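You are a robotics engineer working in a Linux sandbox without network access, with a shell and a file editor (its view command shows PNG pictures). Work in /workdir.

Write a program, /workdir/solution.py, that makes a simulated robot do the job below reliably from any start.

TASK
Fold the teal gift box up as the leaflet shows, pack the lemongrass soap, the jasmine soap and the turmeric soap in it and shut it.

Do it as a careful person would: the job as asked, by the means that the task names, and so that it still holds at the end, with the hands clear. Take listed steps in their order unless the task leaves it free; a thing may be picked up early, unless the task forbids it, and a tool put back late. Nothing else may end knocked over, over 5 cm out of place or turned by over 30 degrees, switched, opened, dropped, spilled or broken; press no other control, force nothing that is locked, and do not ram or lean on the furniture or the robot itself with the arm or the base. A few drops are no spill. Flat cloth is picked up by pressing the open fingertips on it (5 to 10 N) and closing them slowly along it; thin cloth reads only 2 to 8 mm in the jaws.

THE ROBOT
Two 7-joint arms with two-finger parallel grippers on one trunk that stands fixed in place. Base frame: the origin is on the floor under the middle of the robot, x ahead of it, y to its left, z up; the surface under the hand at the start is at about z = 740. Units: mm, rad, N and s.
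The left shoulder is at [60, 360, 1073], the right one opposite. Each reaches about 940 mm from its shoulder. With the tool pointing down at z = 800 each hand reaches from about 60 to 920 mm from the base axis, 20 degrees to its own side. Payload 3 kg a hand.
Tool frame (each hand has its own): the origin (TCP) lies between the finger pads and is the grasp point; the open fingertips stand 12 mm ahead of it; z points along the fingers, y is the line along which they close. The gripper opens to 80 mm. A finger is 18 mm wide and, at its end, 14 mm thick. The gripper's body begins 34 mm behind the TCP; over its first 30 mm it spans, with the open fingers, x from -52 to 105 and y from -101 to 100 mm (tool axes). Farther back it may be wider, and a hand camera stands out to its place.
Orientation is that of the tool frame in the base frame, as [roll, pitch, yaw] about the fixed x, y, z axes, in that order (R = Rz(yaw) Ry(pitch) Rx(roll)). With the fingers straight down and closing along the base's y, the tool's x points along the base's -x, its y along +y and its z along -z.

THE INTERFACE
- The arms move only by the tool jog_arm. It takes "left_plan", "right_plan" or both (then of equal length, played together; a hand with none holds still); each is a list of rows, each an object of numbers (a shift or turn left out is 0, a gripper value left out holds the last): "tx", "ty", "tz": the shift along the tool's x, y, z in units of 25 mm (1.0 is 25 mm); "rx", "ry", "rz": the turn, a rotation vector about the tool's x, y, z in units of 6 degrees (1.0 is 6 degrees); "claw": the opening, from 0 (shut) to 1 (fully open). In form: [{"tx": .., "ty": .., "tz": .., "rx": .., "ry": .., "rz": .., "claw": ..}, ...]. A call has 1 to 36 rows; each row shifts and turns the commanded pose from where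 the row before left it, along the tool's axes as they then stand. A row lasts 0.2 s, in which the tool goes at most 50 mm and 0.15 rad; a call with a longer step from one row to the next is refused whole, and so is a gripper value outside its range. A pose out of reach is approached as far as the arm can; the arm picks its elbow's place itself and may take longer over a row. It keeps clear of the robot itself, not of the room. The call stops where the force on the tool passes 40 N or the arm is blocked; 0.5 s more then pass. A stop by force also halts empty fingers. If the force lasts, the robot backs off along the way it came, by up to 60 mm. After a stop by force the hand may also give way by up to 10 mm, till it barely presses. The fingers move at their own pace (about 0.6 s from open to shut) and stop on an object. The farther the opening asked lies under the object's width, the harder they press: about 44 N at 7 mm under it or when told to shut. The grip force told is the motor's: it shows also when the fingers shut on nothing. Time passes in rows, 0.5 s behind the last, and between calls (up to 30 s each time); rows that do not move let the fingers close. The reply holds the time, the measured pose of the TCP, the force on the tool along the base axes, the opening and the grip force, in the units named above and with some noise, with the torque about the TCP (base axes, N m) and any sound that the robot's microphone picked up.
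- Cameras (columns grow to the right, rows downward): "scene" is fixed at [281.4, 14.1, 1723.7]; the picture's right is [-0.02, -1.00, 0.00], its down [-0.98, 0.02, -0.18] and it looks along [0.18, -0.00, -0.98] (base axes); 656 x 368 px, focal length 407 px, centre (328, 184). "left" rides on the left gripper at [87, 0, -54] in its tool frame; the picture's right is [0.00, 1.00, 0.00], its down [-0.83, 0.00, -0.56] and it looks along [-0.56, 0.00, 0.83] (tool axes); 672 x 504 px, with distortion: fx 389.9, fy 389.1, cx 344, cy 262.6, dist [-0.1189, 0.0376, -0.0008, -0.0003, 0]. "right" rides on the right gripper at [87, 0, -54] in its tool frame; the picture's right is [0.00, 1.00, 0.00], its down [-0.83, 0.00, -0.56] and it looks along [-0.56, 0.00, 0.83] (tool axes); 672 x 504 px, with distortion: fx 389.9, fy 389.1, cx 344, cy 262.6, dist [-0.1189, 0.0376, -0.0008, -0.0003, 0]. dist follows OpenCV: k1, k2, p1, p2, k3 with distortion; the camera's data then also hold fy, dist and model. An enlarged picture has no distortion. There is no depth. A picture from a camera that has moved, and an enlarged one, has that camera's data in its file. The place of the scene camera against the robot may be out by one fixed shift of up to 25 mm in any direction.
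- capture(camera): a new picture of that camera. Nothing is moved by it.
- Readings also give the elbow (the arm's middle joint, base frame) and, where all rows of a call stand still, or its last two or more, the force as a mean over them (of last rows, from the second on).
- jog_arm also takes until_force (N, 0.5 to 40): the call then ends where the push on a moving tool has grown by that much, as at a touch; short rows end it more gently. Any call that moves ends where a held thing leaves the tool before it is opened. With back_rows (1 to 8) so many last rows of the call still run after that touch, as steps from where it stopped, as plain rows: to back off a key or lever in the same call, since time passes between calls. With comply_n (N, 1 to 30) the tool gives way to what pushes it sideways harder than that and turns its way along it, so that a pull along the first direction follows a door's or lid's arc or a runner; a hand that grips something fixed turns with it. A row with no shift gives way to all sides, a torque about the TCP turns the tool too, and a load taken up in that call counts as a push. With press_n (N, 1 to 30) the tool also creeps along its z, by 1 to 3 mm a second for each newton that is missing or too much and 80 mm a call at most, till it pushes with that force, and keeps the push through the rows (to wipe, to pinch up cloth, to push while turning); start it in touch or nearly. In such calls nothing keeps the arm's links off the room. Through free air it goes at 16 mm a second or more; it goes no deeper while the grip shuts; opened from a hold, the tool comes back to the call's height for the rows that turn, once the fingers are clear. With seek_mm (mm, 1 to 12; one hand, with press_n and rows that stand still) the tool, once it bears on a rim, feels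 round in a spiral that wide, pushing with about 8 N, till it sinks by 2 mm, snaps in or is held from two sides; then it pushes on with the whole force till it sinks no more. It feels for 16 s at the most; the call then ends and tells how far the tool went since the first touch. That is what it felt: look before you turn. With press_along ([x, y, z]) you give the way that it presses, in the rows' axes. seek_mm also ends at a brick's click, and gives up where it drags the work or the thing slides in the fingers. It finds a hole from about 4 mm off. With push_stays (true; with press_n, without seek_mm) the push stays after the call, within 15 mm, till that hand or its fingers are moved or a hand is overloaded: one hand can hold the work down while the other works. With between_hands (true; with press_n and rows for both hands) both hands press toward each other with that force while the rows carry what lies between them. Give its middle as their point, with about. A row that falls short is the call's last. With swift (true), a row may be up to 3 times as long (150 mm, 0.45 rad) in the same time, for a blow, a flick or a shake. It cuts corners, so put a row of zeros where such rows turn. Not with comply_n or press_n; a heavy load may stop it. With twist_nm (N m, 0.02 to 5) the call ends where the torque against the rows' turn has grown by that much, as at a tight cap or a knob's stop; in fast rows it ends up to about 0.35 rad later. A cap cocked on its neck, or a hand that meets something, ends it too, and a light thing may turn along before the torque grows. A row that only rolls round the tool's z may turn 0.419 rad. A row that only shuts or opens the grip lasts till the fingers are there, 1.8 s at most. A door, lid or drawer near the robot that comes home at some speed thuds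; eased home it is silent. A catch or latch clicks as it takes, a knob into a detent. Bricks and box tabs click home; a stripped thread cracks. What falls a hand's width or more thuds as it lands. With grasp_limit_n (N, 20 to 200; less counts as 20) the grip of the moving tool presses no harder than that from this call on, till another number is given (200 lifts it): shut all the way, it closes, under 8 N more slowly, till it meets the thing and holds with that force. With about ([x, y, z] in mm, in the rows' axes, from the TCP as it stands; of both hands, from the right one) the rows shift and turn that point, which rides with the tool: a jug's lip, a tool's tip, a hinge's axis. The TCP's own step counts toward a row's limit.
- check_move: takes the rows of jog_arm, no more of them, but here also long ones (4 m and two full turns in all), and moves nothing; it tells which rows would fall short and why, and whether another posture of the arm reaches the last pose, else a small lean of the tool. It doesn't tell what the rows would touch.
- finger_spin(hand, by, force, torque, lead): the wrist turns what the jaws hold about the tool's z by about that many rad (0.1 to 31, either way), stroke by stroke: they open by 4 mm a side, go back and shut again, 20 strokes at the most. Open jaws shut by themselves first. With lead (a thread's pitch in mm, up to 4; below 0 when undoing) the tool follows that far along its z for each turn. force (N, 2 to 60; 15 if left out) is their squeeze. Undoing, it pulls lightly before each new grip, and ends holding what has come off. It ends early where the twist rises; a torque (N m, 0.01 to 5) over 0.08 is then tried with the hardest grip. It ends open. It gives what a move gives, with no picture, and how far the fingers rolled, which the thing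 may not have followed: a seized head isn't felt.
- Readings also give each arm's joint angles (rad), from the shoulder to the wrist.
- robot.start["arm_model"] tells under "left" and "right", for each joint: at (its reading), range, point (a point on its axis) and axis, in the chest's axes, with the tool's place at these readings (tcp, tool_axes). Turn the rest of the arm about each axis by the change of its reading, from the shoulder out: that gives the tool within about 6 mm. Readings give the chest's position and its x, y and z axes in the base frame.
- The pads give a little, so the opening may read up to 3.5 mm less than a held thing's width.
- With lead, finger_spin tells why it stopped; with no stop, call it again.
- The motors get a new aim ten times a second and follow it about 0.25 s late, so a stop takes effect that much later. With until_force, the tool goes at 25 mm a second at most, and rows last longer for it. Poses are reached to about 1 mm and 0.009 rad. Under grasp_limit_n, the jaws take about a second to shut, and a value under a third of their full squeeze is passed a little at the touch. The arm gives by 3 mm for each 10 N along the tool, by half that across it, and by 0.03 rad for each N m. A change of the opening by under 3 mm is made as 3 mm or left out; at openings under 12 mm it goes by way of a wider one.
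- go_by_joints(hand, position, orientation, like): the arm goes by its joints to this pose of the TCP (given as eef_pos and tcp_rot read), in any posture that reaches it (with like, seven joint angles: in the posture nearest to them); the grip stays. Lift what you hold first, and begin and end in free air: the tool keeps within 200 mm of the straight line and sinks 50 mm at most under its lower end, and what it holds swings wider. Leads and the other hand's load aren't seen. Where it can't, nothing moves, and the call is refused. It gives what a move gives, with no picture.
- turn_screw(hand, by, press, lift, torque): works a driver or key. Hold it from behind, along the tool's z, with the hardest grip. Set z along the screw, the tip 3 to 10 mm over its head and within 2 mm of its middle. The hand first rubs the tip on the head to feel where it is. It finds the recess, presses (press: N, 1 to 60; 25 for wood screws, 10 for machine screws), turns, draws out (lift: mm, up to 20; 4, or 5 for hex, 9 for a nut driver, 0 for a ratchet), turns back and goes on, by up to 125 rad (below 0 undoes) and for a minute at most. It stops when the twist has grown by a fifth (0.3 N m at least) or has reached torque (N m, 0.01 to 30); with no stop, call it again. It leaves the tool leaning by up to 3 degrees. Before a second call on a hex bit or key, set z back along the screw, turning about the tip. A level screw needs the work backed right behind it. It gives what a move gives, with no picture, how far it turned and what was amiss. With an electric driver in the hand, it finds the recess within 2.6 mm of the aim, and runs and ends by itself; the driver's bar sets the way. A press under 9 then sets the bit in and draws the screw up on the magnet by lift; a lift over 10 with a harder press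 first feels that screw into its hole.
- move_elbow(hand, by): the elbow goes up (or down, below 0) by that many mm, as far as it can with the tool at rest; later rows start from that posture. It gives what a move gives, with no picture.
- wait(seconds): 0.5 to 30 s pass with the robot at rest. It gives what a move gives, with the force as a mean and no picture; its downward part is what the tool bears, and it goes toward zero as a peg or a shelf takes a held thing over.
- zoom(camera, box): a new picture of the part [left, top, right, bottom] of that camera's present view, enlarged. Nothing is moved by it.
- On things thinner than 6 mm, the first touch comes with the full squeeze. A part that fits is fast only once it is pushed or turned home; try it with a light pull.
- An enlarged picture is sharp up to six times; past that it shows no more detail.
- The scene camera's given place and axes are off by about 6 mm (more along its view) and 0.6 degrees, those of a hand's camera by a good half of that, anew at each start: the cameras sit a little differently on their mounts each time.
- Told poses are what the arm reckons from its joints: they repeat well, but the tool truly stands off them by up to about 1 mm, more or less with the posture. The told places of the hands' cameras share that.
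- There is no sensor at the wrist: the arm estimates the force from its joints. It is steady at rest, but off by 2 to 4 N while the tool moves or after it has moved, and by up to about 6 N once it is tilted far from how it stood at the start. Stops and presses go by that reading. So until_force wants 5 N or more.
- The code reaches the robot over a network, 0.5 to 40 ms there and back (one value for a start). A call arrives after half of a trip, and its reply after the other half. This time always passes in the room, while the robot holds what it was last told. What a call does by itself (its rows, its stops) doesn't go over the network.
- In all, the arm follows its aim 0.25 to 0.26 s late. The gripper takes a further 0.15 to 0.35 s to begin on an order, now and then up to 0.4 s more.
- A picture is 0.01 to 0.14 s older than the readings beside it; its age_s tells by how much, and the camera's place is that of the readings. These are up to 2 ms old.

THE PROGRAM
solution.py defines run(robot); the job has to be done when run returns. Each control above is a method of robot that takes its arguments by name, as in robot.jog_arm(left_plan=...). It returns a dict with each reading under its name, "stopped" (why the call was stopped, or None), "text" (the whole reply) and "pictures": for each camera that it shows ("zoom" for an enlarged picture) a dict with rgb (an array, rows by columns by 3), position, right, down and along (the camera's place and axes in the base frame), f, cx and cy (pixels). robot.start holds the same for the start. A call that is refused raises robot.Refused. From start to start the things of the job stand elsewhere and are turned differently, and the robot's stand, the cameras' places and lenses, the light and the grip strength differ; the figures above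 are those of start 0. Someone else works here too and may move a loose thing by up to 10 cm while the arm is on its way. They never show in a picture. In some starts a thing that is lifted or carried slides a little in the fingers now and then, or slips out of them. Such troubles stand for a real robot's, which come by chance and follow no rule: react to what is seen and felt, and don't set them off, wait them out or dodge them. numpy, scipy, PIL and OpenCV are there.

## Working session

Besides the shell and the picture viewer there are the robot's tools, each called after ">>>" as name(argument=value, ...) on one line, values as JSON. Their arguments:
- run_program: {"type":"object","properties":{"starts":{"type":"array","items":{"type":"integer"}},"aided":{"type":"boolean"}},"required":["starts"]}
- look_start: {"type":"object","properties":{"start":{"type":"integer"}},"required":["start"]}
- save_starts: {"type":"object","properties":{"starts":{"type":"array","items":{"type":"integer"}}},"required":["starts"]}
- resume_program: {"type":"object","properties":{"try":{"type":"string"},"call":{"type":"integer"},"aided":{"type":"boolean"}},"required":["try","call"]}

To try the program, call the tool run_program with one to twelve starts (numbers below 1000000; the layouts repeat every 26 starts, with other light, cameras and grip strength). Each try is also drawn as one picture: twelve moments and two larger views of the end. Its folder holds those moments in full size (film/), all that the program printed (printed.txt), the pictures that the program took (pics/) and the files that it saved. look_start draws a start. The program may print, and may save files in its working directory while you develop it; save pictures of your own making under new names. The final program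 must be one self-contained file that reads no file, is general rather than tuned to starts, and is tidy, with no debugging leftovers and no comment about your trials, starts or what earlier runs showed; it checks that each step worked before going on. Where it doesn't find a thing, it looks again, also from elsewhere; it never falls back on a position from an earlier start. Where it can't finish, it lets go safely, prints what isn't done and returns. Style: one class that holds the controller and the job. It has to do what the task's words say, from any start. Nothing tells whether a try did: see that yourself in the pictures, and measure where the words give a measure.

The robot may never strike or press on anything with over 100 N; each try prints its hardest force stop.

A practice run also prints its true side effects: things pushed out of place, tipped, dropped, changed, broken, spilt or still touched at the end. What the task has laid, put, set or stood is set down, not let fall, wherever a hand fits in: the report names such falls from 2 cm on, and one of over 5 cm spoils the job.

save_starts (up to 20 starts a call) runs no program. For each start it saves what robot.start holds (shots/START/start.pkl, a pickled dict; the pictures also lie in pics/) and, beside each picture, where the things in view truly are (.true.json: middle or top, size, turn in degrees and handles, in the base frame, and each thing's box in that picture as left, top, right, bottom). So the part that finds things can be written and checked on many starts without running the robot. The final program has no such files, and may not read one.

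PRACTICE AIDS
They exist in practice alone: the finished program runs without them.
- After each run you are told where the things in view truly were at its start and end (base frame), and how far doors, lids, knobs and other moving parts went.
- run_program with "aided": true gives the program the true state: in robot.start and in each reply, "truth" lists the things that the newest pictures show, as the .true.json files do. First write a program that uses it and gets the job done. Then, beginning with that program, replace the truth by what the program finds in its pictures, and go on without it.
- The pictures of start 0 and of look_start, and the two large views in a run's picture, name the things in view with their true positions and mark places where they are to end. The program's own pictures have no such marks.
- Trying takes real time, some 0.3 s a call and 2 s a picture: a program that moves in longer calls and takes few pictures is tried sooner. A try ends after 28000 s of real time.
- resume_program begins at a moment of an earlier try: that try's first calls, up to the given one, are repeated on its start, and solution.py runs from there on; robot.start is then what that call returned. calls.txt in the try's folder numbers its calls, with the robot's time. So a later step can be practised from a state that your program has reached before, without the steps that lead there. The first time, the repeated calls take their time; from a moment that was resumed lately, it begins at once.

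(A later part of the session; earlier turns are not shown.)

>>> run_program(starts=[5,6,22,24], aided=true)

```text
start 5: the program ran to its end; ended at 1355 s after 582 calls; force stops 1, the hardest at 40 N; side effects: none; picture: runs/067_start5/film.png
truly, at the start (base frame, mm): teal gift box middle [438.0, -41.0, 741.0], turned 103.0 degrees; lemongrass soap middle [280.0, 259.0, 752.0], turned -59.0 degrees; teal gift box inside top [436.0, -41.0, 743.0], turned 103.0 degrees; jasmine soap middle [514.0, 263.0, 752.0], turned -29.0 degrees; turmeric soap middle [488.0, -206.0, 752.0], turned 71.0 degrees; teal gift box left front ear middle [545.0, -135.0, 741.0], turned to 0.0 degrees (shut 90.0, open 0.0); teal gift box left side middle [465.0, -154.0, 741.0], turned to 0.0 degrees (shut 90.0, open 0.0); teal gift box right front ear middle [492.0, 91.0, 741.0], turned to 0.0 degrees (shut 90.0, open 0.0); leaflet middle [777.0, 6.0, 873.0], turned -99.0 degrees; teal gift box left back ear middle [386.0, -172.0, 741.0], turned to 0.0 degrees (shut 90.0, open 0.0); teal gift box right side middle [412.0, 72.0, 741.0], turned to 0.0 degrees (shut 90.0, open 0.0); teal gift box inner wall middle [561.0, -12.0, 741.0], turned to 0.0 degrees (shut 90.0, open 0.0); teal gift box wall top middle [539.0, -17.0, 741.0], turned to -0.0 degrees (shut 90.0, open 0.0); teal gift box front wall middle [517.0, -22.0, 741.0], turned to -0.0 degrees (shut 90.0, open 0.0); teal gift box right back ear middle [333.0, 54.0, 741.0], turned to 0.0 degrees (shut 90.0, open 0.0); teal gift box left lid wing middle [307.0, -181.0, 741.0], turned to 0.0 degrees (shut 90.0, open 0.0)
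truly, at the end (base frame, mm): teal gift box middle [320.0, 0.0, 741.0], turned -90.0 degrees; lemongrass soap middle [323.0, 53.0, 755.0], turned -91.0 degrees; teal gift box inside top [322.0, 0.0, 743.0], turned -90.0 degrees; jasmine soap middle [324.0, -1.0, 755.0], turned -90.0 degrees; turmeric soap middle [324.0, -54.0, 755.0], turned 89.0 degrees; teal gift box right lid wing middle [453.0, -92.0, 810.0], turned to 90.3 degrees (shut 90.0, open 0.0); teal gift box left lid wing middle [453.0, 91.0, 810.0], turned to 94.6 degrees (shut 90.0, open 0.0); teal gift box left side middle [320.0, 97.0, 761.0], turned to 88.8 degrees (shut 90.0, open 0.0); teal gift box right side middle [320.0, -97.0, 761.0], turned to 88.8 degrees (shut 90.0, open 0.0); teal gift box right back ear middle [380.0, -75.0, 761.0], turned to 85.4 degrees (shut 90.0, open 0.0); teal gift box left back ear middle [380.0, 75.0, 761.0], turned to 85.4 degrees (shut 90.0, open 0.0); teal gift box lid flap middle [506.0, 0.0, 846.0], turned to 51.5 degrees (shut 90.0, open 0.0); teal gift box lid middle [459.0, 0.0, 797.0], turned to -0.3 degrees (shut 90.0, open 0.0); teal gift box wall top middle [262.0, 0.0, 781.0], turned to 85.2 degrees (shut 90.0, open 0.0); teal gift box back wall middle [398.0, 0.0, 753.0], turned to 36.0 degrees (shut 90.0, open 0.0); teal gift box inner wall middle [266.0, 0.0, 762.0], turned to 93.7 degrees (shut 90.0, open 0.0)
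truly, parts that move: teal gift box left front ear turns from 90 (shut) to 0 (open) degrees: 0 at the start, -35.7 to 145.9 on the way, 89.5 at the end; teal gift box left side turns from 90 (shut) to 0 (open) degrees: 0 at the start, 0 to 148.2 on the way, 88.8 at the end; teal gift box right front ear turns from 90 (shut) to 0 (open) degrees: 0 at the start, -37.7 to 146 on the way, 89.5 at the end; teal gift box left back ear turns from 90 (shut) to 0 (open) degrees: 0 at the start, -35.7 to 145.4 on the way, 85.4 at the end; teal gift box right side turns from 90 (shut) to 0 (open) degrees: 0 at the start, 0 to 148.6 on the way, 88.8 at the end; teal gift box inner wall turns from 90 (shut) to 0 (open) degrees: 0 at the start, -0.1 to 109 on the way, 93.7 at the end; teal gift box wall top turns from 90 (shut) to 0 (open) degrees: -0 at the start, -0 to 98.2 on the way, 85.2 at the end; teal gift box front wall turns from 90 (shut) to 0 (open) degrees: -0 at the start, -0 to 90.7 on the way, 89.2 at the end
Trying again: stopped in row 9 (right hand): the force on the tool passed its limit at 40 N (the readings are from after the stop); the commanded pose is now the measured one
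Trying again: a pose is out of reach
Trying again: a pose is out of reach
Trying again: a pose is out of reach
Trying again: a pose is out of reach
Giving up: the lid does not stay shut. Not done: shut the lid
582 calls LFE90 LS89 RFE90 LBE85 RS89 IW94 WT85 FW89 RBE85 LW95 BW36 LID-0 RW90 FL52

start 6: the program ran to its end; ended at 968 s after 431 calls; force stops 0; side effects: none; picture: runs/067_start6/film.png
truly, at the start (base frame, mm): teal gift box middle [446.0, 114.0, 741.0], turned -137.0 degrees; lemongrass soap middle [296.0, 347.0, 752.0], turned -95.0 degrees; teal gift box inside top [447.0, 113.0, 743.0], turned -137.0 degrees; jasmine soap middle [401.0, 323.0, 752.0], turned 118.0 degrees; turmeric soap middle [407.0, -227.0, 752.0], turned 160.0 degrees; teal gift box right lid wing middle [476.0, -75.0, 741.0], turned to 0.0 degrees (shut 90.0, open 0.0); teal gift box right back ear middle [416.0, -24.0, 741.0], turned to 0.0 degrees (shut 90.0, open 0.0); teal gift box lid middle [553.0, -2.0, 741.0], turned to -0.0 degrees (shut 90.0, open 0.0); teal gift box back wall middle [501.0, 54.0, 741.0], turned to -0.0 degrees (shut 90.0, open 0.0); teal gift box lid flap middle [601.0, -54.0, 741.0], turned to 0.0 degrees (shut 90.0, open 0.0); teal gift box right side middle [361.0, 35.0, 741.0], turned to 0.0 degrees (shut 90.0, open 0.0); teal gift box left lid wing middle [632.0, 69.0, 741.0], turned to 0.0 degrees (shut 90.0, open 0.0); teal gift box left front ear middle [475.0, 253.0, 741.0], turned to 0.0 degrees (shut 90.0, open 0.0); teal gift box left back ear middle [586.0, 133.0, 741.0], turned to 0.0 degrees (shut 90.0, open 0.0); teal gift box right front ear middle [305.0, 96.0, 741.0], turned to 0.0 degrees (shut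 90.0, open 0.0); teal gift box inner wall middle [360.0, 207.0, 741.0], turned to 0.0 degrees (shut 90.0, open 0.0)
truly, at the end (base frame, mm): teal gift box middle [347.0, 6.0, 741.0], turned -96.0 degrees; teal gift box inside top [349.0, 6.0, 743.0], turned -96.0 degrees; teal gift box left lid wing middle [361.0, 96.0, 765.0], turned to 94.5 degrees (shut 90.0, open 0.0); teal gift box left side middle [357.0, 102.0, 761.0], turned to 89.8 degrees (shut 90.0, open 0.0); teal gift box right lid wing middle [342.0, -86.0, 765.0], turned to 90.1 degrees (shut 90.0, open 0.0); teal gift box right back ear middle [397.0, -74.0, 761.0], turned to 89.2 degrees (shut 90.0, open 0.0); teal gift box right side middle [337.0, -91.0, 761.0], turned to 89.1 degrees (shut 90.0, open 0.0); teal gift box lid middle [354.0, 5.0, 780.0], turned to 94.0 degrees (shut 90.0, open 0.0); teal gift box wall top middle [289.0, 12.0, 781.0], turned to 85.8 degrees (shut 90.0, open 0.0); teal gift box back wall middle [409.0, -1.0, 761.0], turned to 86.8 degrees (shut 90.0, open 0.0); teal gift box lid flap middle [297.0, 11.0, 764.0], turned to 85.3 degrees (shut 90.0, open 0.0); teal gift box inner wall middle [292.0, 11.0, 762.0], turned to 93.1 degrees (shut 90.0, open 0.0); teal gift box front wall middle [285.0, 12.0, 761.0], turned to 89.2 degrees (shut 90.0, open 0.0); leaflet middle [796.0, 58.0, 873.0], turned -92.0 degrees
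truly, parts that move: teal gift box right lid wing turns from 90 (shut) to 0 (open) degrees: 0 at the start, 0 to 158.7 on the way, 90.1 at the end; teal gift box right back ear turns from 90 (shut) to 0 (open) degrees: 0 at the start, -35.9 to 145.7 on the way, 89.2 at the end; teal gift box lid turns from 90 (shut) to 0 (open) degrees: -0 at the start, -0.2 to 94 on the way, 94 at the end; teal gift box back wall turns from 90 (shut) to 0 (open) degrees: -0 at the start, -0.1 to 90.7 on the way, 86.8 at the end; teal gift box lid flap turns from 90 (shut) to 0 (open) degrees: 0 at the start, 0 to 109.6 on the way, 85.3 at the end; teal gift box right side turns from 90 (shut) to 0 (open) degrees: 0 at the start, 0 to 148.2 on the way, 89.1 at the end; teal gift box left lid wing turns from 90 (shut) to 0 (open) degrees: 0 at the start, 0 to 160.7 on the way, 94.5 at the end; teal gift box left front ear turns from 90 (shut) to 0 (open) degrees: 0 at the start, -44.3 to 145.4 on the way, 89.5 at the end
The box is folded, packed and shut.
431 calls RW90 RBE89 LID94 BW87 FL85 RS89 LW94 LFE90 LBE89 RFE90 IW93 WT86 LS90 FW89

start 22: the program ran to its end; ended at 1224 s after 524 calls; force stops 2, the hardest at 47 N; side effects: none; picture: runs/067_start22/film.png
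truly, at the start (base frame, mm): teal gift box middle [331.0, -62.0, 741.0], turned -89.0 degrees; lemongrass soap middle [368.0, 156.0, 752.0], turned 172.0 degrees; teal gift box inside top [333.0, -62.0, 743.0], turned -89.0 degrees; jasmine soap middle [498.0, 189.0, 752.0], turned -88.0 degrees; turmeric soap middle [258.0, -241.0, 752.0], turned 23.0 degrees; teal gift box right lid wing middle [493.0, -166.0, 741.0], turned to 0.0 degrees (shut 90.0, open 0.0); teal gift box right back ear middle [414.0, -177.0, 741.0], turned to 0.0 degrees (shut 90.0, open 0.0); teal gift box left lid wing middle [489.0, 47.0, 741.0], turned to 0.0 degrees (shut 90.0, open 0.0); teal gift box left back ear middle [410.0, 55.0, 741.0], turned to 0.0 degrees (shut 90.0, open 0.0); teal gift box lid middle [488.0, -60.0, 741.0], turned to -0.0 degrees (shut 90.0, open 0.0); teal gift box right side middle [333.0, -178.0, 741.0], turned to 0.0 degrees (shut 90.0, open 0.0); teal gift box back wall middle [412.0, -61.0, 741.0], turned to -0.0 degrees (shut 90.0, open 0.0); teal gift box lid flap middle [560.0, -58.0, 741.0], turned to 0.0 degrees (shut 90.0, open 0.0); teal gift box left side middle [329.0, 54.0, 741.0], turned to 0.0 degrees (shut 90.0, open 0.0); teal gift box right front ear middle [251.0, -179.0, 741.0], turned to 0.0 degrees (shut 90.0, open 0.0); leaflet middle [786.0, 66.0, 873.0], turned -90.0 degrees
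truly, at the end (base frame, mm): teal gift box middle [337.0, 6.0, 741.0], turned -93.0 degrees; lemongrass soap middle [340.0, 61.0, 755.0], turned 88.0 degrees; teal gift box inside top [338.0, 6.0, 743.0], turned -93.0 degrees; jasmine soap middle [338.0, 8.0, 755.0], turned -93.0 degrees; turmeric soap middle [337.0, -49.0, 755.0], turned 87.0 degrees; teal gift box right lid wing middle [409.0, -89.0, 829.0], turned to 92.1 degrees (shut 90.0, open 0.0); teal gift box left lid wing middle [417.0, 93.0, 829.0], turned to 94.8 degrees (shut 90.0, open 0.0); teal gift box lid flap middle [415.0, 2.0, 889.0], turned to 64.6 degrees (shut 90.0, open 0.0); teal gift box lid middle [427.0, 2.0, 826.0], turned to 43.0 degrees (shut 90.0, open 0.0); teal gift box left side middle [341.0, 102.0, 761.0], turned to 89.6 degrees (shut 90.0, open 0.0); teal gift box right side middle [332.0, -91.0, 761.0], turned to 89.8 degrees (shut 90.0, open 0.0); teal gift box right back ear middle [393.0, -71.0, 761.0], turned to 85.7 degrees (shut 90.0, open 0.0); teal gift box left back ear middle [400.0, 78.0, 761.0], turned to 85.9 degrees (shut 90.0, open 0.0); teal gift box wall top middle [278.0, 9.0, 780.0], turned to 91.8 degrees (shut 90.0, open 0.0); teal gift box back wall middle [412.0, 3.0, 755.0], turned to 45.4 degrees (shut 90.0, open 0.0); teal gift box inner wall middle [282.0, 8.0, 761.0], turned to 87.2 degrees (shut 90.0, open 0.0)
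truly, parts that move: teal gift box right lid wing turns from 90 (shut) to 0 (open) degrees: 0 at the start, 0 to 159.9 on the way, 92.1 at the end; teal gift box right back ear turns from 90 (shut) to 0 (open) degrees: 0 at the start, -45.1 to 145 on the way, 85.7 at the end; teal gift box left lid wing turns from 90 (shut) to 0 (open) degrees: 0 at the start, 0 to 159.3 on the way, 94.8 at the end; teal gift box left back ear turns from 90 (shut) to 0 (open) degrees: 0 at the start, -35.9 to 145.9 on the way, 85.9 at the end; teal gift box lid turns from 90 (shut) to 0 (open) degrees: -0 at the start, -0.7 to 80.5 on the way, 43 at the end; teal gift box right side turns from 90 (shut) to 0 (open) degrees: 0 at the start, 0 to 150.4 on the way, 89.8 at the end; teal gift box back wall turns from 90 (shut) to 0 (open) degrees: -0 at the start, -0.1 to 82 on the way, 45.4 at the end; teal gift box lid flap turns from 90 (shut) to 0 (open) degrees: 0 at the start, 0 to 97.1 on the way, 64.6 at the end
Trying again: stopped in row 9 (right hand): the force on the tool passed its limit at 47 N (the readings are from after the stop); the commanded pose is now the measured one
Trying again: a pose is out of reach
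Trying again: a pose is out of reach
Trying again: stopped in row 11 (right hand): the force on the tool passed its limit at 42 N (the readings are from after the stop); the commanded pose is now the measured one
Giving up: the lid does not stay shut. Not done: shut the lid
524 calls RW92 RBE86 LW95 LBE86 LID43 RS90 BW45 FL65 LS90 RFE90 FW89 WT92 LFE90 IW87

start 24: the program ran to its end; ended at 1244 s after 564 calls; force stops 2, the hardest at 40 N; side effects: none; picture: runs/067_start24/film.png
truly, at the start (base frame, mm): teal gift box middle [502.0, -13.0, 741.0], turned 87.0 degrees; lemongrass soap middle [520.0, 193.0, 752.0], turned -78.0 degrees; teal gift box inside top [500.0, -13.0, 743.0], turned 87.0 degrees; jasmine soap middle [378.0, 224.0, 752.0], turned -88.0 degrees; turmeric soap middle [679.0, -290.0, 752.0], turned 27.0 degrees; teal gift box left front ear middle [579.0, -133.0, 741.0], turned to -0.0 degrees (shut 90.0, open 0.0); teal gift box right front ear middle [589.0, 99.0, 741.0], turned to -0.0 degrees (shut 90.0, open 0.0); teal gift box left side middle [496.0, -129.0, 741.0], turned to 0.0 degrees (shut 90.0, open 0.0); teal gift box right side middle [507.0, 103.0, 741.0], turned to 0.0 degrees (shut 90.0, open 0.0); leaflet middle [872.0, -81.0, 873.0], turned -89.0 degrees; teal gift box left back ear middle [416.0, -125.0, 741.0], turned to 0.0 degrees (shut 90.0, open 0.0); teal gift box right back ear middle [427.0, 106.0, 741.0], turned to 0.0 degrees (shut 90.0, open 0.0); teal gift box inner wall middle [628.0, -19.0, 741.0], turned to -0.0 degrees (shut 90.0, open 0.0); teal gift box wall top middle [606.0, -18.0, 741.0], turned to -0.0 degrees (shut 90.0, open 0.0); teal gift box front wall middle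 [583.0, -17.0, 741.0], turned to -0.0 degrees (shut 90.0, open 0.0); teal gift box right lid wing middle [347.0, 100.0, 741.0], turned to 0.0 degrees (shut 90.0, open 0.0)
truly, at the end (base frame, mm): teal gift box middle [425.0, 1.0, 741.0], turned -94.0 degrees; teal gift box inside top [427.0, 1.0, 743.0], turned -94.0 degrees; teal gift box left lid wing middle [437.0, 92.0, 765.0], turned to 91.9 degrees (shut 90.0, open 0.0); teal gift box right lid wing middle [423.0, -91.0, 765.0], turned to 90.4 degrees (shut 90.0, open 0.0); teal gift box left side middle [433.0, 98.0, 761.0], turned to 89.3 degrees (shut 90.0, open 0.0); teal gift box right side middle [418.0, -95.0, 761.0], turned to 89.3 degrees (shut 90.0, open 0.0); teal gift box right back ear middle [478.0, -77.0, 761.0], turned to 89.2 degrees (shut 90.0, open 0.0); teal gift box left back ear middle [489.0, 71.0, 761.0], turned to 89.2 degrees (shut 90.0, open 0.0); teal gift box lid middle [432.0, 1.0, 779.0], turned to 94.6 degrees (shut 90.0, open 0.0); teal gift box back wall middle [488.0, -3.0, 761.0], turned to 86.8 degrees (shut 90.0, open 0.0); teal gift box wall top middle [367.0, 6.0, 781.0], turned to 87.2 degrees (shut 90.0, open 0.0); teal gift box lid flap middle [375.0, 5.0, 762.0], turned to 84.7 degrees (shut 90.0, open 0.0); teal gift box inner wall middle [371.0, 6.0, 762.0], turned to 91.8 degrees (shut 90.0, open 0.0); teal gift box front wall middle [364.0, 6.0, 761.0], turned to 89.2 degrees (shut 90.0, open 0.0); leaflet middle [872.0, -81.0, 873.0], turned -89.0 degrees
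truly, parts that move: teal gift box left front ear turns from 90 (shut) to 0 (open) degrees: -0 at the start, -30.8 to 144.8 on the way, 89.5 at the end; teal gift box right front ear turns from 90 (shut) to 0 (open) degrees: -0 at the start, -34.4 to 145.2 on the way, 89.5 at the end; teal gift box left side turns from 90 (shut) to 0 (open) degrees: 0 at the start, 0 to 147.1 on the way, 89.3 at the end; teal gift box right side turns from 90 (shut) to 0 (open) degrees: 0 at the start, 0 to 147.9 on the way, 89.3 at the end; teal gift box left back ear turns from 90 (shut) to 0 (open) degrees: 0 at the start, -30.8 to 145.7 on the way, 89.2 at the end; teal gift box right back ear turns from 90 (shut) to 0 (open) degrees: 0 at the start, -34.3 to 145.8 on the way, 89.2 at the end; teal gift box inner wall turns from 90 (shut) to 0 (open) degrees: -0 at the start, -0 to 109.7 on the way, 91.8 at the end; teal gift box wall top turns from 90 (shut) to 0 (open) degrees: -0 at the start, -0 to 98.2 on the way, 87.2 at the end
While arranging things: stopped in row 6 (left hand): the force on the tool passed its limit at 40 N (the readings are from after the stop); the commanded pose is now the measured one
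While arranging things: stopped in row 8 (right hand): the force on the tool passed its limit at 40 N (the readings are from after the stop); the commanded pose is now the measured one
Trying again: stopped in row 8 (right hand): the force on the tool changed by as much as was asked; the commanded pose now lies on the row's line, as far along as the tool got
The box is folded, packed and shut.
564 calls LFE90 RFE90 LS89 RS89 LBE89 RBE89 IW92 WT87 FW89 RW90 BW87 LID95 LW92 FL85
```

```bash
cd /workdir; for s in 5 22; do echo "#### $s"; n=$(grep -n "=== 15" runs/067_start$s/log.txt | cut -d: -f1); sed -n "$n,\$p" runs/067_start$s/log.txt | cut -c1-330 | grep -v "stand_b\|let_go" | head -48; done
```

```text
#### 5
=== 15 shut the lid (call 482)
483 1127s approach:223<close_lid:1152 R[226.2 -21.8 179.8]a-93 F[2 1 0] w80/0 s49y425 err[1.1 -0.4 0.3] 
484 1128s approach:228<close_lid:1152 R[226.2 -21.9 176.8]a-93 F[0 0 0] w80/0 s49y425 err[1.1 -0.4 0.3] 
485 1131s approach:223<close_lid:1153 L[-82.9 11.9 116.2]a169 F[-1 1 0] w70/0 s2y307 err[1.1 -0.3 0.4] 
   LET GO
488 1142s shut:1174<run:1219 L[-82.8 12.8 180.0]a169 F[-0 0 0] w78/0 s13y392 R[226.1 -21.7 197.1]a-93 F[-0 1 1] w80/0 s49y428 err[1.1 -0.3 0.4] 
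   fit [493, 494, 497, 498] True [(155, 163), (259, 264)] [304.0 1.5 -3.3] err[-0.0 0.4 -0.3] sp[0.8 -1.3] LBE79/86 RBE81/85 WT75/87 BW36/36
   read BW 40/35.8 LID 0/-0.3 FL 54/51.5
   fit [493, 494, 497, 498] True [(155, 162), (179, 184)] [304.3 1.4 -3.4] err[0.2 0.4 -0.4] sp[0.6 -1.1] LBE79/86 RBE81/85 WT74/87 FL54/52 LID-0/-0
499 1166s approach:223<drag_box:864 R[-57.6 -0.6 169.6]a-93 F[0 0 1] w26/0 s-3y322 err[0.7 0.3 -0.1] 
500 1168s approach:228<drag_box:864 R[-57.6 -0.5 89.8]a-93 F[-1 -1 0] w26/0 s2y267 err[0.7 0.3 -0.1] 
   fit [501, 502] True [(48, 48), (115, 115)] [303.0 1.3 -3.4] err[-0.6 0.1 -0.1] sp[-0.2 -1.1] RBE81/85 WT74/87 FL54/52 LID0/-0
503 1171s drag_box:866<arrange:878 R[-57.5 -0.2 27.6]a-93 F[-2 1 -1] w9/37 s3y220 err[-0.6 0.1 -0.1] IW94 WT86
504 1174s drag_box:867<arrange:878 R[-41.0 -4.7 89.5]a-90 F[0 -0 -1] w26/0 s2y269 err[-17.2 1.1 -3.4] 
   fit [507, 508] True [(67, 68), (139, 140)] [321.1 0.4 -0.1] err[1.1 0.4 -0.1] sp[0.7 -1.0] RBE81/85 WT74/85 FL54/52 LID-0/-0
   fit [513, 514] True [(152, 153), (217, 217)] [320.6 0.2 -0.1] err[0.6 -0.1 -0.1] sp[0.2 -0.3] RBE81/85 WT73/85 LID-1/-0
   read BW 40/36.0 LID 0/-0.3 FL 54/51.5
   fit [513, 514] True [(157, 159), (215, 216)] [320.8 0.2 -0.1] err[0.8 -0.1 -0.1] sp[0.2 -0.1] LBE83/85 RBE81/85 WT73/85 LID-1/-0
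515 1195s approach:223<close_lid:1152 R[226.7 -21.9 179.7]a-90 F[0 1 -1] w80/0 s50y412 err[0.5 0.1 -0.2] 
516 1196s approach:228<close_lid:1152 R[226.7 -21.9 177.4]a-90 F[0 2 1] w80/0 s50y412 err[0.5 0.1 -0.2] 
517 1200s approach:223<close_lid:1153 L[-83.0 11.6 116.1]a172 F[1 -0 -0] w70/0 s2y299 err[0.7 -0.1 -0.2] 
   LET GO
520 1210s shut:1174<run:1219 L[-83.6 12.0 180.9]a172 F[-0 0 1] w78/0 s12y383 R[226.2 -22.1 196.8]a-90 F[-1 -1 -1] w80/0 s50y413 err[0.7 -0.1 -0.2] 
   fit [525, 526, 529, 530] True [(124, 132), (211, 215)] [320.1 0.1 -0.1] err[0.1 0.1 -0.1] sp[0.8 -0.6] LBE83/85 RBE81/85 WT72/85 LID2/-0
   read BW 40/36.0 LID 0/-0.3 FL 54/51.5
   fit [525, 526, 529, 530] True [(125, 132), (173, 175)] [320.9 0.1 -0.2] err[0.9 0.1 -0.2] sp[0.7 -0.8] LBE83/85 RBE81/85 WT72/85 FL54/52 LID0/-0
   fit [535, 536] True [(170, 170), (215, 216)] [320.6 0.1 -0.1] err[0.6 -0.2 -0.1] sp[0.4 -0.1] LBE83/85 RBE80/85 WT72/85 LID-1/-0
   read BW 40/36.0 LID 0/-0.3 FL 54/51.5
   fit [535, 536] True [(173, 174), (216, 216)] [321.0 0.1 -0.1] err[1.0 -0.2 -0.1] sp[0.4 -0.0] LBE83/85 RBE80/85 WT71/85 LID-1/-0
537 1248s approach:223<close_lid:1152 R[226.1 -21.6 179.9]a-90 F[1 -1 0] w80/0 s50y412 err[0.7 0.0 -0.2] 
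538 1248s approach:228<close_lid:1152 R[226.1 -21.5 177.1]a-90 F[0 -1 -0] w80/0 s50y413 err[0.7 0.0 -0.2] 
539 1252s approach:223<close_lid:1153 L[-82.9 11.7 116.2]a172 F[0 -1 1] w70/0 s2y299 err[0.8 -0.1 -0.2] 
   LET GO
542 1262s shut:1174<run:1219 L[-83.0 11.4 180.2]a172 F[0 -0 1] w78/0 s12y381 R[226.1 -21.8 196.6]a-90 F[-2 -1 0] w80/0 s50y413 err[0.8 -0.1 -0.2] 
   fit [547, 548, 551, 552] True [(123, 131), (196, 198)] [319.9 0.1 -0.1] err[-0.1 0.1 -0.1] sp[0.7 -0.5] LBE83/85 RBE80/85 FW92/89 WT71/85 BW33/36 LID3/-0
   read BW 40/36.0 LID 0/-0.3 FL 54/51.5
   fit [547, 548, 551, 552] True [(122, 129), (170, 173)] [320.6 0.1 -0.2] err[0.6 0.1 -0.2] sp[0.7 -0.5] LBE83/85 RBE80/85 WT71/85 FL54/52 LID2/-0
   fit [557, 558] True [(157, 161), (218, 219)] [320.7 0.1 -0.1] err[0.7 -0.2 -0.1] sp[0.3 -0.1] LBE82/85 RBE80/85 WT71/85 LID-0/-0
   read BW 40/36.0 LID 0/-0.3 FL 54/51.5
   fit [557, 558] True [(158, 161), (219, 220)] [321.0 0.2 -0.2] err[1.0 -0.1 -0.2] sp[0.3 -0.1] LBE81/85 RBE82/85 WT71/85 LID-1/-0
559 1300s approach:223<close_lid:1152 R[226.4 -22.0 179.6]a-90 F[-0 0 -1] w80/0 s50y412 err[0.7 0.1 -0.2] 
560 1300s approach:228<close_lid:1152 R[226.3 -22.2 176.5]a-90 F[1 1 1] w80/0 s50y412 err[0.7 0.1 -0.2] 
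561 1304s approach:223<close_lid:1153 L[-83.1 11.2 116.4]a172 F[-0 -0 2] w70/0 s2y299 err[0.8 -0.1 -0.2] 
   LET GO
564 1314s shut:1174<run:1219 L[-83.7 11.6 180.1]a172 F[0 -1 1] w78/0 s12y382 R[225.9 -21.7 197.0]a-90 F[2 1 -1] w80/0 s49y412 err[0.8 -0.1 -0.2] 
   fit [569, 570, 573, 574] True [(120, 124), (200, 204)] [320.1 0.3 -0.1] err[0.1 0.3 -0.1] sp[0.7 -0.6] LBE81/85 RBE82/85 FW92/89 WT71/85 LID2/-0
   read BW 40/36.0 LID 0/-0.3 FL 54/51.5
   fit [569, 570, 573, 574] True [(121, 126), (171, 174)] [320.8 0.3 -0.1] err[0.8 0.3 -0.1] sp[0.7 -0.8] RS91/89 LBE81/85 RBE82/85 WT71/85 FL54/52 LID1/-0
#### 22
=== 15 shut the lid (call 416)
417 953s approach:223<close_lid:1152 R[226.2 -21.8 179.9]a-91 F[-2 2 0] w80/0 s51y408 err[0.9 0.1 -0.0] 
418 954s approach:228<close_lid:1152 R[226.8 -21.2 177.0]a-91 F[-1 2 1] w80/0 s51y407 err[0.9 0.1 -0.0] 
419 958s approach:223<close_lid:1153 L[-94.7 -0.5 110.2]a179 F[1 0 1] w70/0 s-16y249 err[0.9 0.1 0.1] 
420 960s approach:228<close_lid:1153 L[-94.7 -0.8 90.1]a179 F[-1 -0 3] w70/0 s-21y220 err[0.9 0.1 0.1] 
   fit [421, 422] True [(59, 68), (197, 212)] [344.0 0.5 -1.6] err[0.4 -0.1 -0.1] sp[1.5 0.2] LBE82/86 FW92/89 WT76/92 IW92/87 LW98/95 BW41/41
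423 963s close_lid:1155<shut:1173 L[-70.1 -0.1 11.5]a178 F[-1 1 2] w70/0 s-35y124 err[0.4 -0.1 -0.1] 
424 970s close_lid:1156<shut:1173 R[97.4 -21.7 109.2]a-92 F[2 3 3] w80/0 s53y433 err[1.5 -3.5 0.3] LID3 BW51 FL82 WT92
425 972s close_lid:1157<shut:1173 R[84.0 -20.7 105.9]a-92 F[-0 2 3] w80/0 s54y435 err[4.2 -4.7 0.7] RBE87 BW54 FL97 !! ['stopped in row 9 (right hand): the force on the tool passed its limit at 47 N (the readings are from after the stop); the commanded pose is now the measured one'] STOP stopped in row 9 (right hand): the force 
   LET GO
428 985s shut:1174<run:1219 L[-73.1 -1.0 180.7]a178 F[0 -0 -1] w78/0 s-23y294 R[84.7 -21.1 179.8]a-92 F[0 3 0] w80/0 s54y444 err[3.9 -4.7 0.7] 
   fit [433, 434, 437, 438] True [(234, 250), (234, 244)] [341.2 5.3 -2.5] err[1.2 0.4 -0.5] sp[1.1 0.4] LS93/90 LBE82/86 WT76/92 IW92/87 LW98/95 FL43/61 BW42/42
   read BW 40/41.9 LID 0/0.6 FL 54/61.2
   fit [433, 434, 437, 438] True [(245, 258), (182, 187)] [340.2 5.3 -2.4] err[0.2 0.3 -0.4] sp[1.2 0.2] LS92/90 LBE82/86 WT76/92 IW92/87 LW99/95 FL54/61 LID2/1
   fit [443, 444] True [(249, 255), (228, 230)] [341.0 5.3 -2.1] err[0.7 0.0 -0.1] sp[1.8 0.1] WT76/92 IW92/87 FL58/61 LID2/1
   read BW 40/41.9 LID 0/0.6 FL 54/61.2
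   fit [443, 444] True [(249, 256), (231, 233)] [341.1 5.3 -2.1] err[0.8 0.0 -0.1] sp[1.8 0.1] WT75/92 IW92/87 FL58/61 LID2/1
445 1021s approach:223<close_lid:1152 R[226.3 -22.2 180.5]a-92 F[-1 2 2] w80/0 s51y409 err[0.8 -0.0 0.1] 
446 1022s approach:228<close_lid:1152 R[226.1 -21.9 177.5]a-92 F[-1 2 1] w80/0 s51y409 err[0.8 -0.0 0.1] 
447 1027s approach:223<close_lid:1153 L[-89.7 3.6 112.2]a175 F[-0 -0 1] w70/0 s99y433 err[0.8 -0.1 -0.0] 
   LET GO
450 1037s shut:1174<run:1219 L[-89.8 4.6 179.4]a175 F[0 0 0] w78/0 s98y422 R[225.5 -22.3 197.6]a-92 F[-2 2 1] w80/0 s50y409 err[0.8 -0.1 -0.0] 
   fit [455, 456, 459, 460] True [(230, 234), (176, 181)] [339.5 5.6 -2.4] err[-0.5 0.5 -0.4] sp[1.0 0.2] WT75/92 IW92/87 FL58/61 LID3/1
   read BW 40/41.9 LID 0/0.6 FL 54/61.2
   fit [455, 456, 459, 460] True [(232, 237), (177, 184)] [339.4 5.5 -2.3] err[-0.6 0.5 -0.3] sp[0.9 0.4] WT75/92 IW92/87 LW98/95 FL54/61 LID3/1
   fit [465, 466] True [(257, 264), (228, 231)] [341.2 5.3 -2.1] err[0.9 0.0 -0.1] sp[1.6 0.1] WT74/92 IW92/87 FL58/61 LID2/1
   read BW 40/41.9 LID 8/0.6 FL 54/61.2
   fit [465, 466] True [(257, 265), (229, 233)] [341.1 5.3 -2.1] err[0.8 0.0 -0.1] sp[1.6 0.2] WT73/92 IW92/87 FL58/61 LID2/1
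467 1075s approach:223<close_lid:1152 R[226.2 -22.2 179.4]a-92 F[-2 2 0] w80/0 s50y407 err[0.8 -0.0 0.1] 
468 1076s approach:228<close_lid:1152 R[226.1 -22.4 177.3]a-92 F[-1 1 1] w80/0 s50y408 err[0.8 -0.0 0.1] 
469 1080s approach:223<close_lid:1153 L[-90.2 4.7 112.2]a175 F[-1 -0 2] w70/0 s99y432 err[0.7 -0.1 -0.0] 
   LET GO
472 1091s shut:1174<run:1219 L[-90.3 4.8 179.9]a175 F[-1 -0 -1] w78/0 s97y421 R[226.5 -22.3 197.0]a-92 F[-1 3 -0] w80/0 s51y409 err[0.7 -0.1 -0.0] 
   fit [477, 478, 481, 482] True [(247, 257), (175, 181)] [339.5 5.2 -2.3] err[-0.5 0.2 -0.3] sp[1.3 -0.0] LS92/90 WT74/92 IW92/87 LW98/95 FL58/61 LID2/1
   read BW 40/41.9 LID 0/0.6 FL 54/61.2
   fit [477, 478, 481, 482] True [(248, 257), (178, 183)] [339.5 5.1 -2.3] err[-0.5 0.1 -0.3] sp[1.2 -0.1] LS93/90 WT73/92 IW93/87 LW99/95 FL54/61 LID2/1
   fit [487, 488] True [(239, 243), (233, 236)] [341.0 5.5 -2.1] err[0.7 0.2 -0.1] sp[1.6 -0.1] WT73/92 IW93/87 FL58/61 LID2/1
   read BW 40/41.9 LID 0/0.6 FL 54/61.2
   fit [487, 488] True [(237, 242), (232, 237)] [340.9 5.4 -2.1] err[0.6 0.1 -0.0] sp[1.6 0.0] WT73/92 IW93/87 FL58/61 LID2/1
489 1128s approach:223<close_lid:1152 R[225.9 -22.5 180.1]a-92 F[-3 3 2] w80/0 s51y409 err[0.6 0.1 0.2] 
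490 1129s approach:228<close_lid:1152 R[226.0 -22.0 177.5]a-92 F[-2 2 2] w80/0 s51y409 err[0.6 0.1 0.2] 
491 1134s approach:223<close_lid:1153 L[-94.0 0.2 109.8]a178 F[1 1 1] w70/0 s-16y253 err[0.6 0.0 0.0] 
492 1135s approach:228<close_lid:1153 L[-94.3 -0.5 89.9]a178 F[-0 0 3] w70/0 s-20y224 err[0.6 0.0 0.0] 
   fit [493, 494] True [(70, 77), (173, 196)] [339.9 5.0 -2.2] err[-0.4 -0.5 -0.1] sp[1.6 0.1] LBE82/86 FW95/89 WT74/92 IW93/87 BW37/42 LID7/1
495 1138s close_lid:1155<shut:1173 L[-71.2 0.0 12.9]a178 F[-2 -0 1] w70/0 s-36y126 err[-0.5 -0.5 -0.0] 
496 1145s close_lid:1156<shut:1173 R[96.2 -21.5 110.6]a-92 F[-1 3 5] w80/0 s54y433 err[2.2 -0.3 0.1] LID80 BW29 FL66
497 1147s close_lid:1157<shut:1173 R[69.4 -21.3 100.5]a-92 F[0 4 6] w80/0 s58y434 err[4.3 -0.8 0.6] RW92 RBE94 LID79 BW40 FL65 !! ['stopped in row 11 (right hand): the force on the tool passed its limit at 42 N (the readings are from after the stop); the commanded pose is now the measured one'] STOP stopped in row 11 (right hand
   LET GO
```

```bash
cd /workdir; for s in 5 6 22 24; do echo "#### $s"; grep -n "===\|STOP\|False\|CLUTT\|REFUSED\|table\|LET" runs/067_start$s/log.txt | grep -v "held thing" | cut -c1-250 | awk '/===/{h=$0;next}{if(h){print h;h=""};print}' | head -24; done
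```

```text
#### 5
1:=== 0 make room for the work (call 0)
4:   table edge 200.0 room 672.0 660.0 660.0
21:   table edge 196.0 room 672.0 656.0 656.0
100:   fit [112, 113] False [(77, 524), (51, 312)] [390.7 42.9 -53.1] err[5.3 -18.7 13.6] sp[0.3 0.1] 
208:=== 4 fold the left front ear (call 223)
217:233 527s fold_ear:984<crease:1065 L[-59.9 55.8 22.1]a87 F[-0 1 2] w30/0 s53y455 err[-0.6 1.6 -0.1] LFE86 LS88 !! ['stopped in row 9 (right hand): the force on the tool passed its limit at 40 N (the readings are from after the stop); the commanded
220:   LET GO
482:=== 15 shut the lid (call 482)
488:   LET GO
519:   LET GO
542:   LET GO
565:   LET GO
585:   LET GO
#### 6
1:=== 0 make room for the work (call 0)
5:   table edge 200.0 room 696.0 696.0 696.0
22:   table edge 192.0 room 700.0 700.0 700.0
26:   soap turmeric [29, 30, 32, 33] False 
30:   table edge 192.0 room 700.0 700.0 700.0
185:=== 7 lock the front wall (call 189)
227:   soap turmeric [225, 226, 228, 229] False 
#### 22
1:=== 0 make room for the work (call 0)
5:   table edge 196.0 room 696.0 696.0 696.0
22:   table edge 192.0 room 696.0 696.0 696.0
50:57 94s lower:765<put:771 L[204.0 338.6 10.8]a3 F[-3 0 2] w44/31 s-8y267 err[-0.2 -0.2 -0.0]  !! ["stopped in row 12 (left hand): the force on the tool changed by as much as was asked; the commanded pose now lies on the row's line, as far along as 
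205:=== 7 lock the front wall (call 210)
246:   soap turmeric [245, 246, 248, 249] False 
344:=== 12 pack the lemongrass soap (call 341)
359:357 832s lower:765<put:771 L[3.0 53.9 16.0]a89 F[-1 0 1] w68/31 s5y255 err[1.2 -0.2 -0.2]  !! ["stopped in row 15 (left hand): the force on the tool changed by as much as was asked; the commanded pose now lies on the row's line, as far along as t
422:=== 15 shut the lid (call 416)
430:425 972s close_lid:1157<shut:1173 R[84.0 -20.7 105.9]a-92 F[-0 2 3] w80/0 s54y435 err[4.2 -4.7 0.7] RBE87 BW54 FL97 !! ['stopped in row 9 (right hand): the force on the tool passed its limit at 47 N (the readings are from after the stop); the com
433:   LET GO
456:   LET GO
479:   LET GO
504:497 1147s close_lid:1157<shut:1173 R[69.4 -21.3 100.5]a-92 F[0 4 6] w80/0 s58y434 err[4.3 -0.8 0.6] RW92 RBE94 LID79 BW40 FL65 !! ['stopped in row 11 (right hand): the force on the tool passed its limit at 42 N (the readings are from after the st
507:   LET GO
515:   fit [505, 506, 509, 510] False [(56, 103), (129, 369)] [339.9 5.0 -2.2] err[3.0 -0.9 0.8] sp[1.6 0.1] LBE82/86 FW95/89 WT74/92 IW93/87 FL60/65 BW37/45 LID7/43
517:   fit [505, 506, 509, 510] False [(32, 99), (407, 411)] [339.9 5.0 -2.2] err[3.0 -0.9 0.8] sp[1.6 0.1] LBE82/86 FW95/89 WT74/92 IW93/87 FL88/65 BW48/45 LID96/43
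519:   fit [505, 506, 509, 510] False [(32, 99), (407, 411)] [339.9 5.0 -2.2] err[3.0 -0.9 0.8] sp[1.6 0.1] LBE82/86 FW95/89 WT74/92 IW93/87 FL88/65 BW48/45 LID96/43
521:   fit [505, 506, 509, 510] False [(32, 99), (407, 411)] [339.9 5.0 -2.2] err[3.0 -0.9 0.8] sp[1.6 0.1] LBE82/86 FW95/89 WT74/92 IW93/87 FL88/65 BW48/45 LID96/43
523:   fit [505, 506, 509, 510] False [(32, 99), (407, 411)] [339.9 5.0 -2.2] err[3.0 -0.9 0.8] sp[1.6 0.1] LBE82/86 FW95/89 WT74/92 IW93/87 FL88/65 BW48/45 LID96/43
525:   fit [505, 506, 509, 510] False [(32, 99), (407, 411)] [339.9 5.0 -2.2] err[3.0 -0.9 0.8] sp[1.6 0.1] LBE82/86 FW95/89 WT74/92 IW93/87 FL88/65 BW48/45 LID96/43
527:   fit [505, 506, 509, 510] False [(32, 99), (407, 411)] [339.9 5.0 -2.2] err[3.0 -0.9 0.8] sp[1.6 0.1] LBE82/86 FW95/89 WT74/92 IW93/87 FL88/65 BW48/45 LID96/43
542:   LET GO
#### 24
1:=== 0 make room for the work (call 0)
4:   table edge 288.0 room 776.0 776.0 776.0
21:   table edge 292.0 room 780.0 780.0 780.0
76:84 150s slide_box:854<arrange:878 L[79.4 -77.8 5.6]a112 F[-1 0 2] w15/0 s35y416 R[8.9 77.5 5.4]a-71 F[-2 -1 2] w11/0 s52y478 err[5.5 -7.1 10.0]  !! ['stopped in row 6 (left hand): the force on the tool passed its limit at 40 N (the readings are fr
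79:   LET GO
85:   table edge 292.0 room 780.0 780.0 780.0
86:   fit [91, 92, 94, 95] False [(203, 731), (176, 561)] [501.1 -13.2 177.7] err[14.5 -1.2 10.1] sp[0.6 0.3] 
122:   fit [130, 131] False [(89, 593), (45, 327)] [483.0 -42.9 53.3] err[4.4 18.1 -12.3] sp[0.6 0.3] 
261:=== 7 lock the front wall (call 267)
307:312 696s drag_box:866<arrange:878 R[-57.6 0.0 28.3]a-89 F[-1 1 2] w12/0 s7y245 err[-1.6 -0.4 0.3] WT89 !! ['stopped in row 8 (right hand): the force on the tool passed its limit at 40 N (the readings are from after the stop); the commanded pose i
310:   LET GO
460:=== 14 pack the turmeric soap (call 457)
470:467 1051s grasp:752<place_soap:1088 R[197.1 -297.3 23.2]a-153 F[-1 2 1] w80/0 s1y338 err[-0.1 -0.6 -0.0]  !! ["stopped in row 8 (right hand): the force on the tool changed by as much as was asked; the commanded pose now lies on the row's line, as
473:   LET GO
481:   soap turmeric [474, 475] False 
```

```bash
cd /workdir; for s in 5 6 22 24; do echo "#### $s"; awk '/=== 11/{p=1} /=== 15/{p=0} p' runs/067_start$s/log.txt | grep -E "^[0-9].* (BW|LID|LW|RW)-?[0-9]" | cut -c1-170; done; awk '/=== 15/{p=1} p' runs/067_start6/log.txt | cut -c1-200 | sed -n 8,26p;  awk '/=== 15/{p=1} p' runs/067_start24/log.txt | cut -c1-200 | sed -n 8,26p
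```

```text
#### 5
398 922s fold_back:1055<crease:1065 R[150.3 -92.2 14.6]a-1 F[0 -1 -0] w3/37 s69y492 err[0.7 0.7 -0.1] RW90
399 927s fold_back:1056<crease:1065 R[45.3 -93.2 90.9]a-1 F[4 -5 -0] w3/37 s43y363 err[1.3 0.8 0.2] RBE89 BW87 LID5
401 951s fold_back:1058<crease:1065 R[74.5 -91.9 99.6]a-1 F[1 -1 2] w24/0 s50y493 err[1.0 0.7 -0.1] RBE86 LID1
402 956s approach:223<stand_by:284 R[30.8 -124.5 181.3]a-90 F[1 -1 0] w80/0 s56y568 err[0.7 0.8 -0.1] BW46
480 1124s set_elbow:272<stand_by:285 L[28.1 125.5 180.4]a90 F[-1 1 1] w80/0 s47y545 R[32.0 -124.6 180.0]a-90 F[1 0 -0] w80/0 s46y543 err[14.5 1.3 2.3] BW36
#### 6
313 706s fold_back:1055<crease:1065 R[149.0 -92.3 13.6]a-1 F[-1 -0 -2] w3/30 s69y484 err[1.6 -0.6 -0.0] RW90
314 711s fold_back:1056<crease:1065 R[45.1 -92.9 89.9]a-2 F[1 -6 -1] w3/30 s44y380 err[2.2 0.3 0.7] RBE89 LID3 BW89
316 735s fold_back:1058<crease:1065 R[74.2 -91.9 99.4]a-1 F[0 0 1] w24/0 s49y490 err[1.6 -1.1 -0.3] RBE86 LID-0
317 740s approach:223<stand_by:284 R[31.3 -124.5 180.5]a-90 F[2 -1 0] w80/0 s56y560 err[1.6 -0.8 -0.2] BW47
#### 22
333 758s fold_back:1055<crease:1065 R[150.1 -92.9 14.9]a-1 F[-1 1 1] w3/31 s69y483 err[2.8 1.3 -0.2] RW90
334 762s fold_back:1056<crease:1065 R[44.4 -91.5 93.2]a-1 F[-0 -2 12] w3/31 s43y378 err[3.8 1.8 0.1] RBE89 LID13 BW82
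336 787s fold_back:1058<crease:1065 R[74.8 -92.0 100.4]a-1 F[-2 0 2] w24/0 s49y492 err[3.2 1.2 -0.2] RBE85 LID-1 BW41
#### 24
399 896s fold_back:1055<crease:1065 R[149.9 -91.9 14.7]a-1 F[-1 0 1] w3/29 s69y444 err[0.6 -0.3 -0.2] RW90
400 901s fold_back:1056<crease:1065 R[44.9 -92.5 90.5]a-2 F[2 -2 4] w3/29 s44y414 err[1.3 0.1 0.3] RBE89 BW87 LID6
402 925s fold_back:1058<crease:1065 R[74.1 -91.7 99.9]a-2 F[-1 0 0] w24/0 s49y486 err[0.9 -0.3 -0.0] RBE86 LID1
403 930s approach:223<stand_by:284 R[32.1 -124.3 180.7]a-90 F[-1 1 -1] w80/0 s53y532 err[0.9 -0.3 -0.1] BW46
404 918s close_lid:1156<shut:1173 R[97.1 -21.7 109.8]a-91 F[1 -2 -0] w80/0 s54y432 err[-0.9 -0.7 0.1] RBE90 LID10 BW91
405 921s close_lid:1157<shut:1173 R[37.0 -21.2 61.4]a-91 F[3 0 0] w80/0 s58y432 err[-0.9 -1.0 0.1] LID54
406 923s close_lid:1158<shut:1173 L[-120.1 21.8 70.1]a179 F[-0 2 0] w0/22 s-31y206 err[-0.6 -0.7 0.0] LBE90
407 925s close_lid:1159<shut:1173 R[29.9 -22.0 48.4]a-91 F[0 -2 -0] w80/0 s58y431 err[1.6 -0.7 0.3] LID64
408 926s close_lid:1160<shut:1173 L[-71.0 21.6 79.7]a179 F[-1 2 2] w0/22 s-30y188 err[1.6 -0.7 0.3] 
409 927s together:1149<close_lid:1163 L[-69.5 21.6 71.8]a179 F[0 2 2] w0/22 s-31y178 R[29.9 -21.8 47.9]a-91 F[0 -2 -2] w80/0 s58y430 err[1.6 -0.7 0.3] FL59
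410 928s together:1149<close_lid:1163 L[-65.9 21.5 67.6]a179 F[-1 3 3] w0/22 s-31y172 R[30.5 -21.8 48.0]a-91 F[1 -2 -2] w80/0 s58y430 err[1.1 -0.7 0.1] LID68 BW88 FL70
411 930s together:1149<close_lid:1163 L[-61.1 21.7 63.6]a179 F[-4 3 3] w0/22 s-32y166 R[31.5 -21.6 47.5]a-91 F[3 -2 -2] w80/0 s58y430 err[1.1 -0.7 0.1] LID72 BW85 FL80
412 931s together:1149<close_lid:1163 L[-57.1 21.0 61.7]a179 F[-6 3 3] w0/22 s-32y162 R[31.0 -21.9 47.5]a-91 F[5 -3 -3] w80/0 s58y430 err[2.1 -0.9 0.9] BW84 FL92
413 932s together:1149<close_lid:1163 L[-51.5 21.5 59.0]a179 F[-7 3 2] w0/22 s-32y157 R[29.8 -21.9 48.5]a-91 F[5 -3 -4] w80/0 s58y431 err[2.8 -3.6 4.0] FL108
414 933s together:1149<close_lid:1163 L[-50.8 21.2 60.1]a179 F[-7 4 2] w0/22 s-32y157 R[29.9 -21.7 48.4]a-91 F[4 -4 -1] w80/0 s58y430 err[2.8 -3.9 4.2] 
415 934s together:1149<close_lid:1163 L[-52.3 21.7 53.5]a179 F[-5 3 2] w0/22 s-33y152 R[29.1 -21.6 46.7]a-91 F[5 -2 0] w80/0 s57y431 err[2.8 -4.1 4.2] LID74
416 935s together:1149<close_lid:1163 L[-55.0 21.5 48.2]a179 F[-4 4 2] w0/22 s-33y147 R[27.5 -21.6 44.2]a-91 F[5 -2 0] w80/0 s56y430 err[2.8 -4.1 4.2] LID78 FL106
417 936s together:1149<close_lid:1163 L[-55.8 21.3 47.2]a179 F[-4 4 2] w0/23 s-33y147 R[27.4 -21.8 43.5]a-91 F[5 -2 -1] w80/0 s55y430 err[2.2 -3.9 4.4] LID79 FL103
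418 937s together:1149<close_lid:1163 L[-56.8 21.1 47.5]a179 F[-4 4 1] w0/22 s-33y148 R[27.2 -21.4 42.0]a-91 F[4 -3 -1] w80/0 s55y430 err[2.0 -4.2 4.5] LID81 BW85 FL99
419 938s together:1149<close_lid:1163 L[-57.8 21.6 46.8]a179 F[-4 4 2] w0/22 s-33y147 R[26.4 -21.8 41.0]a-91 F[4 -2 -2] w80/0 s54y429 err[1.5 -3.9 5.0] LID83 FL95
420 942s close_lid:1164<shut:1173 L[-110.4 149.3 130.1]a109 F[0 -1 2] w0/23 s36y531 err[3.2 -4.2 5.2] FL90
421 944s close_lid:1166<shut:1173 R[24.7 -21.1 38.5]a-91 F[-0 -1 -0] w80/0 s51y423 err[3.2 -4.2 5.2] LID87
422 945s close_lid:1166<shut:1173 R[24.6 -21.3 36.0]a-91 F[-0 -1 2] w80/0 s49y418 err[3.2 -4.2 5.2] LID90 FL88
536 1189s close_lid:1156<shut:1173 R[96.7 -22.4 108.8]a-92 F[2 2 1] w80/0 s55y409 err[0.5 -0.9 0.2] RBE90 BW91 LID9
537 1192s close_lid:1157<shut:1173 R[36.9 -22.4 59.9]a-92 F[2 3 2] w80/0 s58y412 err[0.4 -0.6 0.4] LID53
538 1194s close_lid:1158<shut:1173 L[-120.4 21.1 69.8]a179 F[1 0 2] w0/23 s-31y165 err[1.4 -0.6 0.4] LBE90
539 1196s close_lid:1159<shut:1173 R[30.0 -21.9 48.1]a-91 F[0 2 1] w80/0 s58y412 err[2.8 -0.5 0.6] LID63
540 1197s close_lid:1160<shut:1173 L[-70.8 22.0 79.6]a179 F[2 2 2] w0/22 s-29y157 err[2.8 -0.5 0.6] 
541 1198s together:1149<close_lid:1163 L[-69.1 21.9 72.4]a179 F[0 -1 3] w0/22 s-30y149 R[30.2 -22.2 47.5]a-91 F[1 0 -0] w80/0 s58y412 err[2.8 -0.5 0.6] FL62
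542 1200s together:1149<close_lid:1163 L[-66.2 21.3 67.4]a179 F[1 -0 3] w0/22 s-30y144 R[30.2 -22.2 47.5]a-91 F[1 0 -0] w80/0 s58y412 err[1.4 -0.1 0.9] BW87 LID69 FL64
543 1201s together:1149<close_lid:1163 L[-61.5 21.9 63.5]a179 F[-2 3 1] w0/22 s-30y139 R[30.7 -21.9 47.7]a-91 F[3 0 -1] w80/0 s58y412 err[0.4 -0.3 0.9] BW84 LID73 FL73
544 1202s together:1149<close_lid:1163 L[-56.6 22.0 61.5]a179 F[-3 2 2] w0/23 s-30y137 R[30.5 -23.1 47.7]a-91 F[4 -1 -0] w80/0 s58y413 err[0.7 -0.0 1.9] FL86
545 1204s together:1149<close_lid:1163 L[-51.9 22.1 60.3]a179 F[-5 -0 3] w0/23 s-30y135 R[31.0 -23.1 47.7]a-91 F[5 -0 -1] w80/0 s58y413 err[0.4 -0.3 2.0] WT87 FL97
546 1204s together:1149<close_lid:1163 L[-51.0 21.7 59.4]a179 F[-4 1 2] w0/22 s-30y134 R[30.5 -23.3 47.7]a-92 F[6 -0 -1] w80/0 s58y413 err[0.4 -0.6 2.2] FL100
547 1206s together:1149<close_lid:1163 L[-52.6 21.2 53.6]a179 F[-3 2 4] w0/22 s-31y129 R[28.7 -22.9 47.3]a-92 F[3 -0 -0] w80/0 s57y416 err[1.4 -1.0 2.7] LID75
548 1207s together:1149<close_lid:1163 L[-54.7 21.9 47.5]a179 F[-2 0 2] w0/22 s-32y125 R[27.9 -22.8 45.3]a-91 F[2 -0 1] w80/0 s57y419 err[1.1 -0.7 2.9] LID77
549 1208s together:1149<close_lid:1163 L[-55.3 22.0 47.5]a179 F[-2 0 2] w0/22 s-31y125 R[27.4 -22.1 43.5]a-91 F[2 1 2] w80/0 s57y420 err[0.8 -1.0 2.9] LID79 FL96
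550 1209s together:1149<close_lid:1163 L[-57.1 22.3 47.7]a179 F[-1 0 1] w0/22 s-32y125 R[26.5 -22.0 42.1]a-91 F[3 1 3] w80/0 s56y418 err[0.8 -1.0 2.9] LID81 FL90
551 1210s together:1149<close_lid:1163 L[-57.4 21.6 46.8]a179 F[1 2 1] w0/22 s-32y124 R[26.3 -22.2 41.8]a-91 F[2 3 3] w80/0 s55y419 err[0.8 -1.0 2.9] 
552 1214s close_lid:1164<shut:1173 L[-110.8 149.0 130.1]a109 F[0 -1 -0] w0/22 s-5y338 err[0.8 -1.0 2.9] 
553 1215s close_lid:1166<shut:1173 R[25.4 -21.9 37.7]a-91 F[1 2 2] w80/0 s53y418 err[0.8 -1.0 2.9] BW86 LID87
554 1217s close_lid:1166<shut:1173 R[25.0 -22.2 35.6]a-91 F[-1 1 1] w80/0 s51y416 err[0.8 -1.0 2.9] LID90 FL88
```

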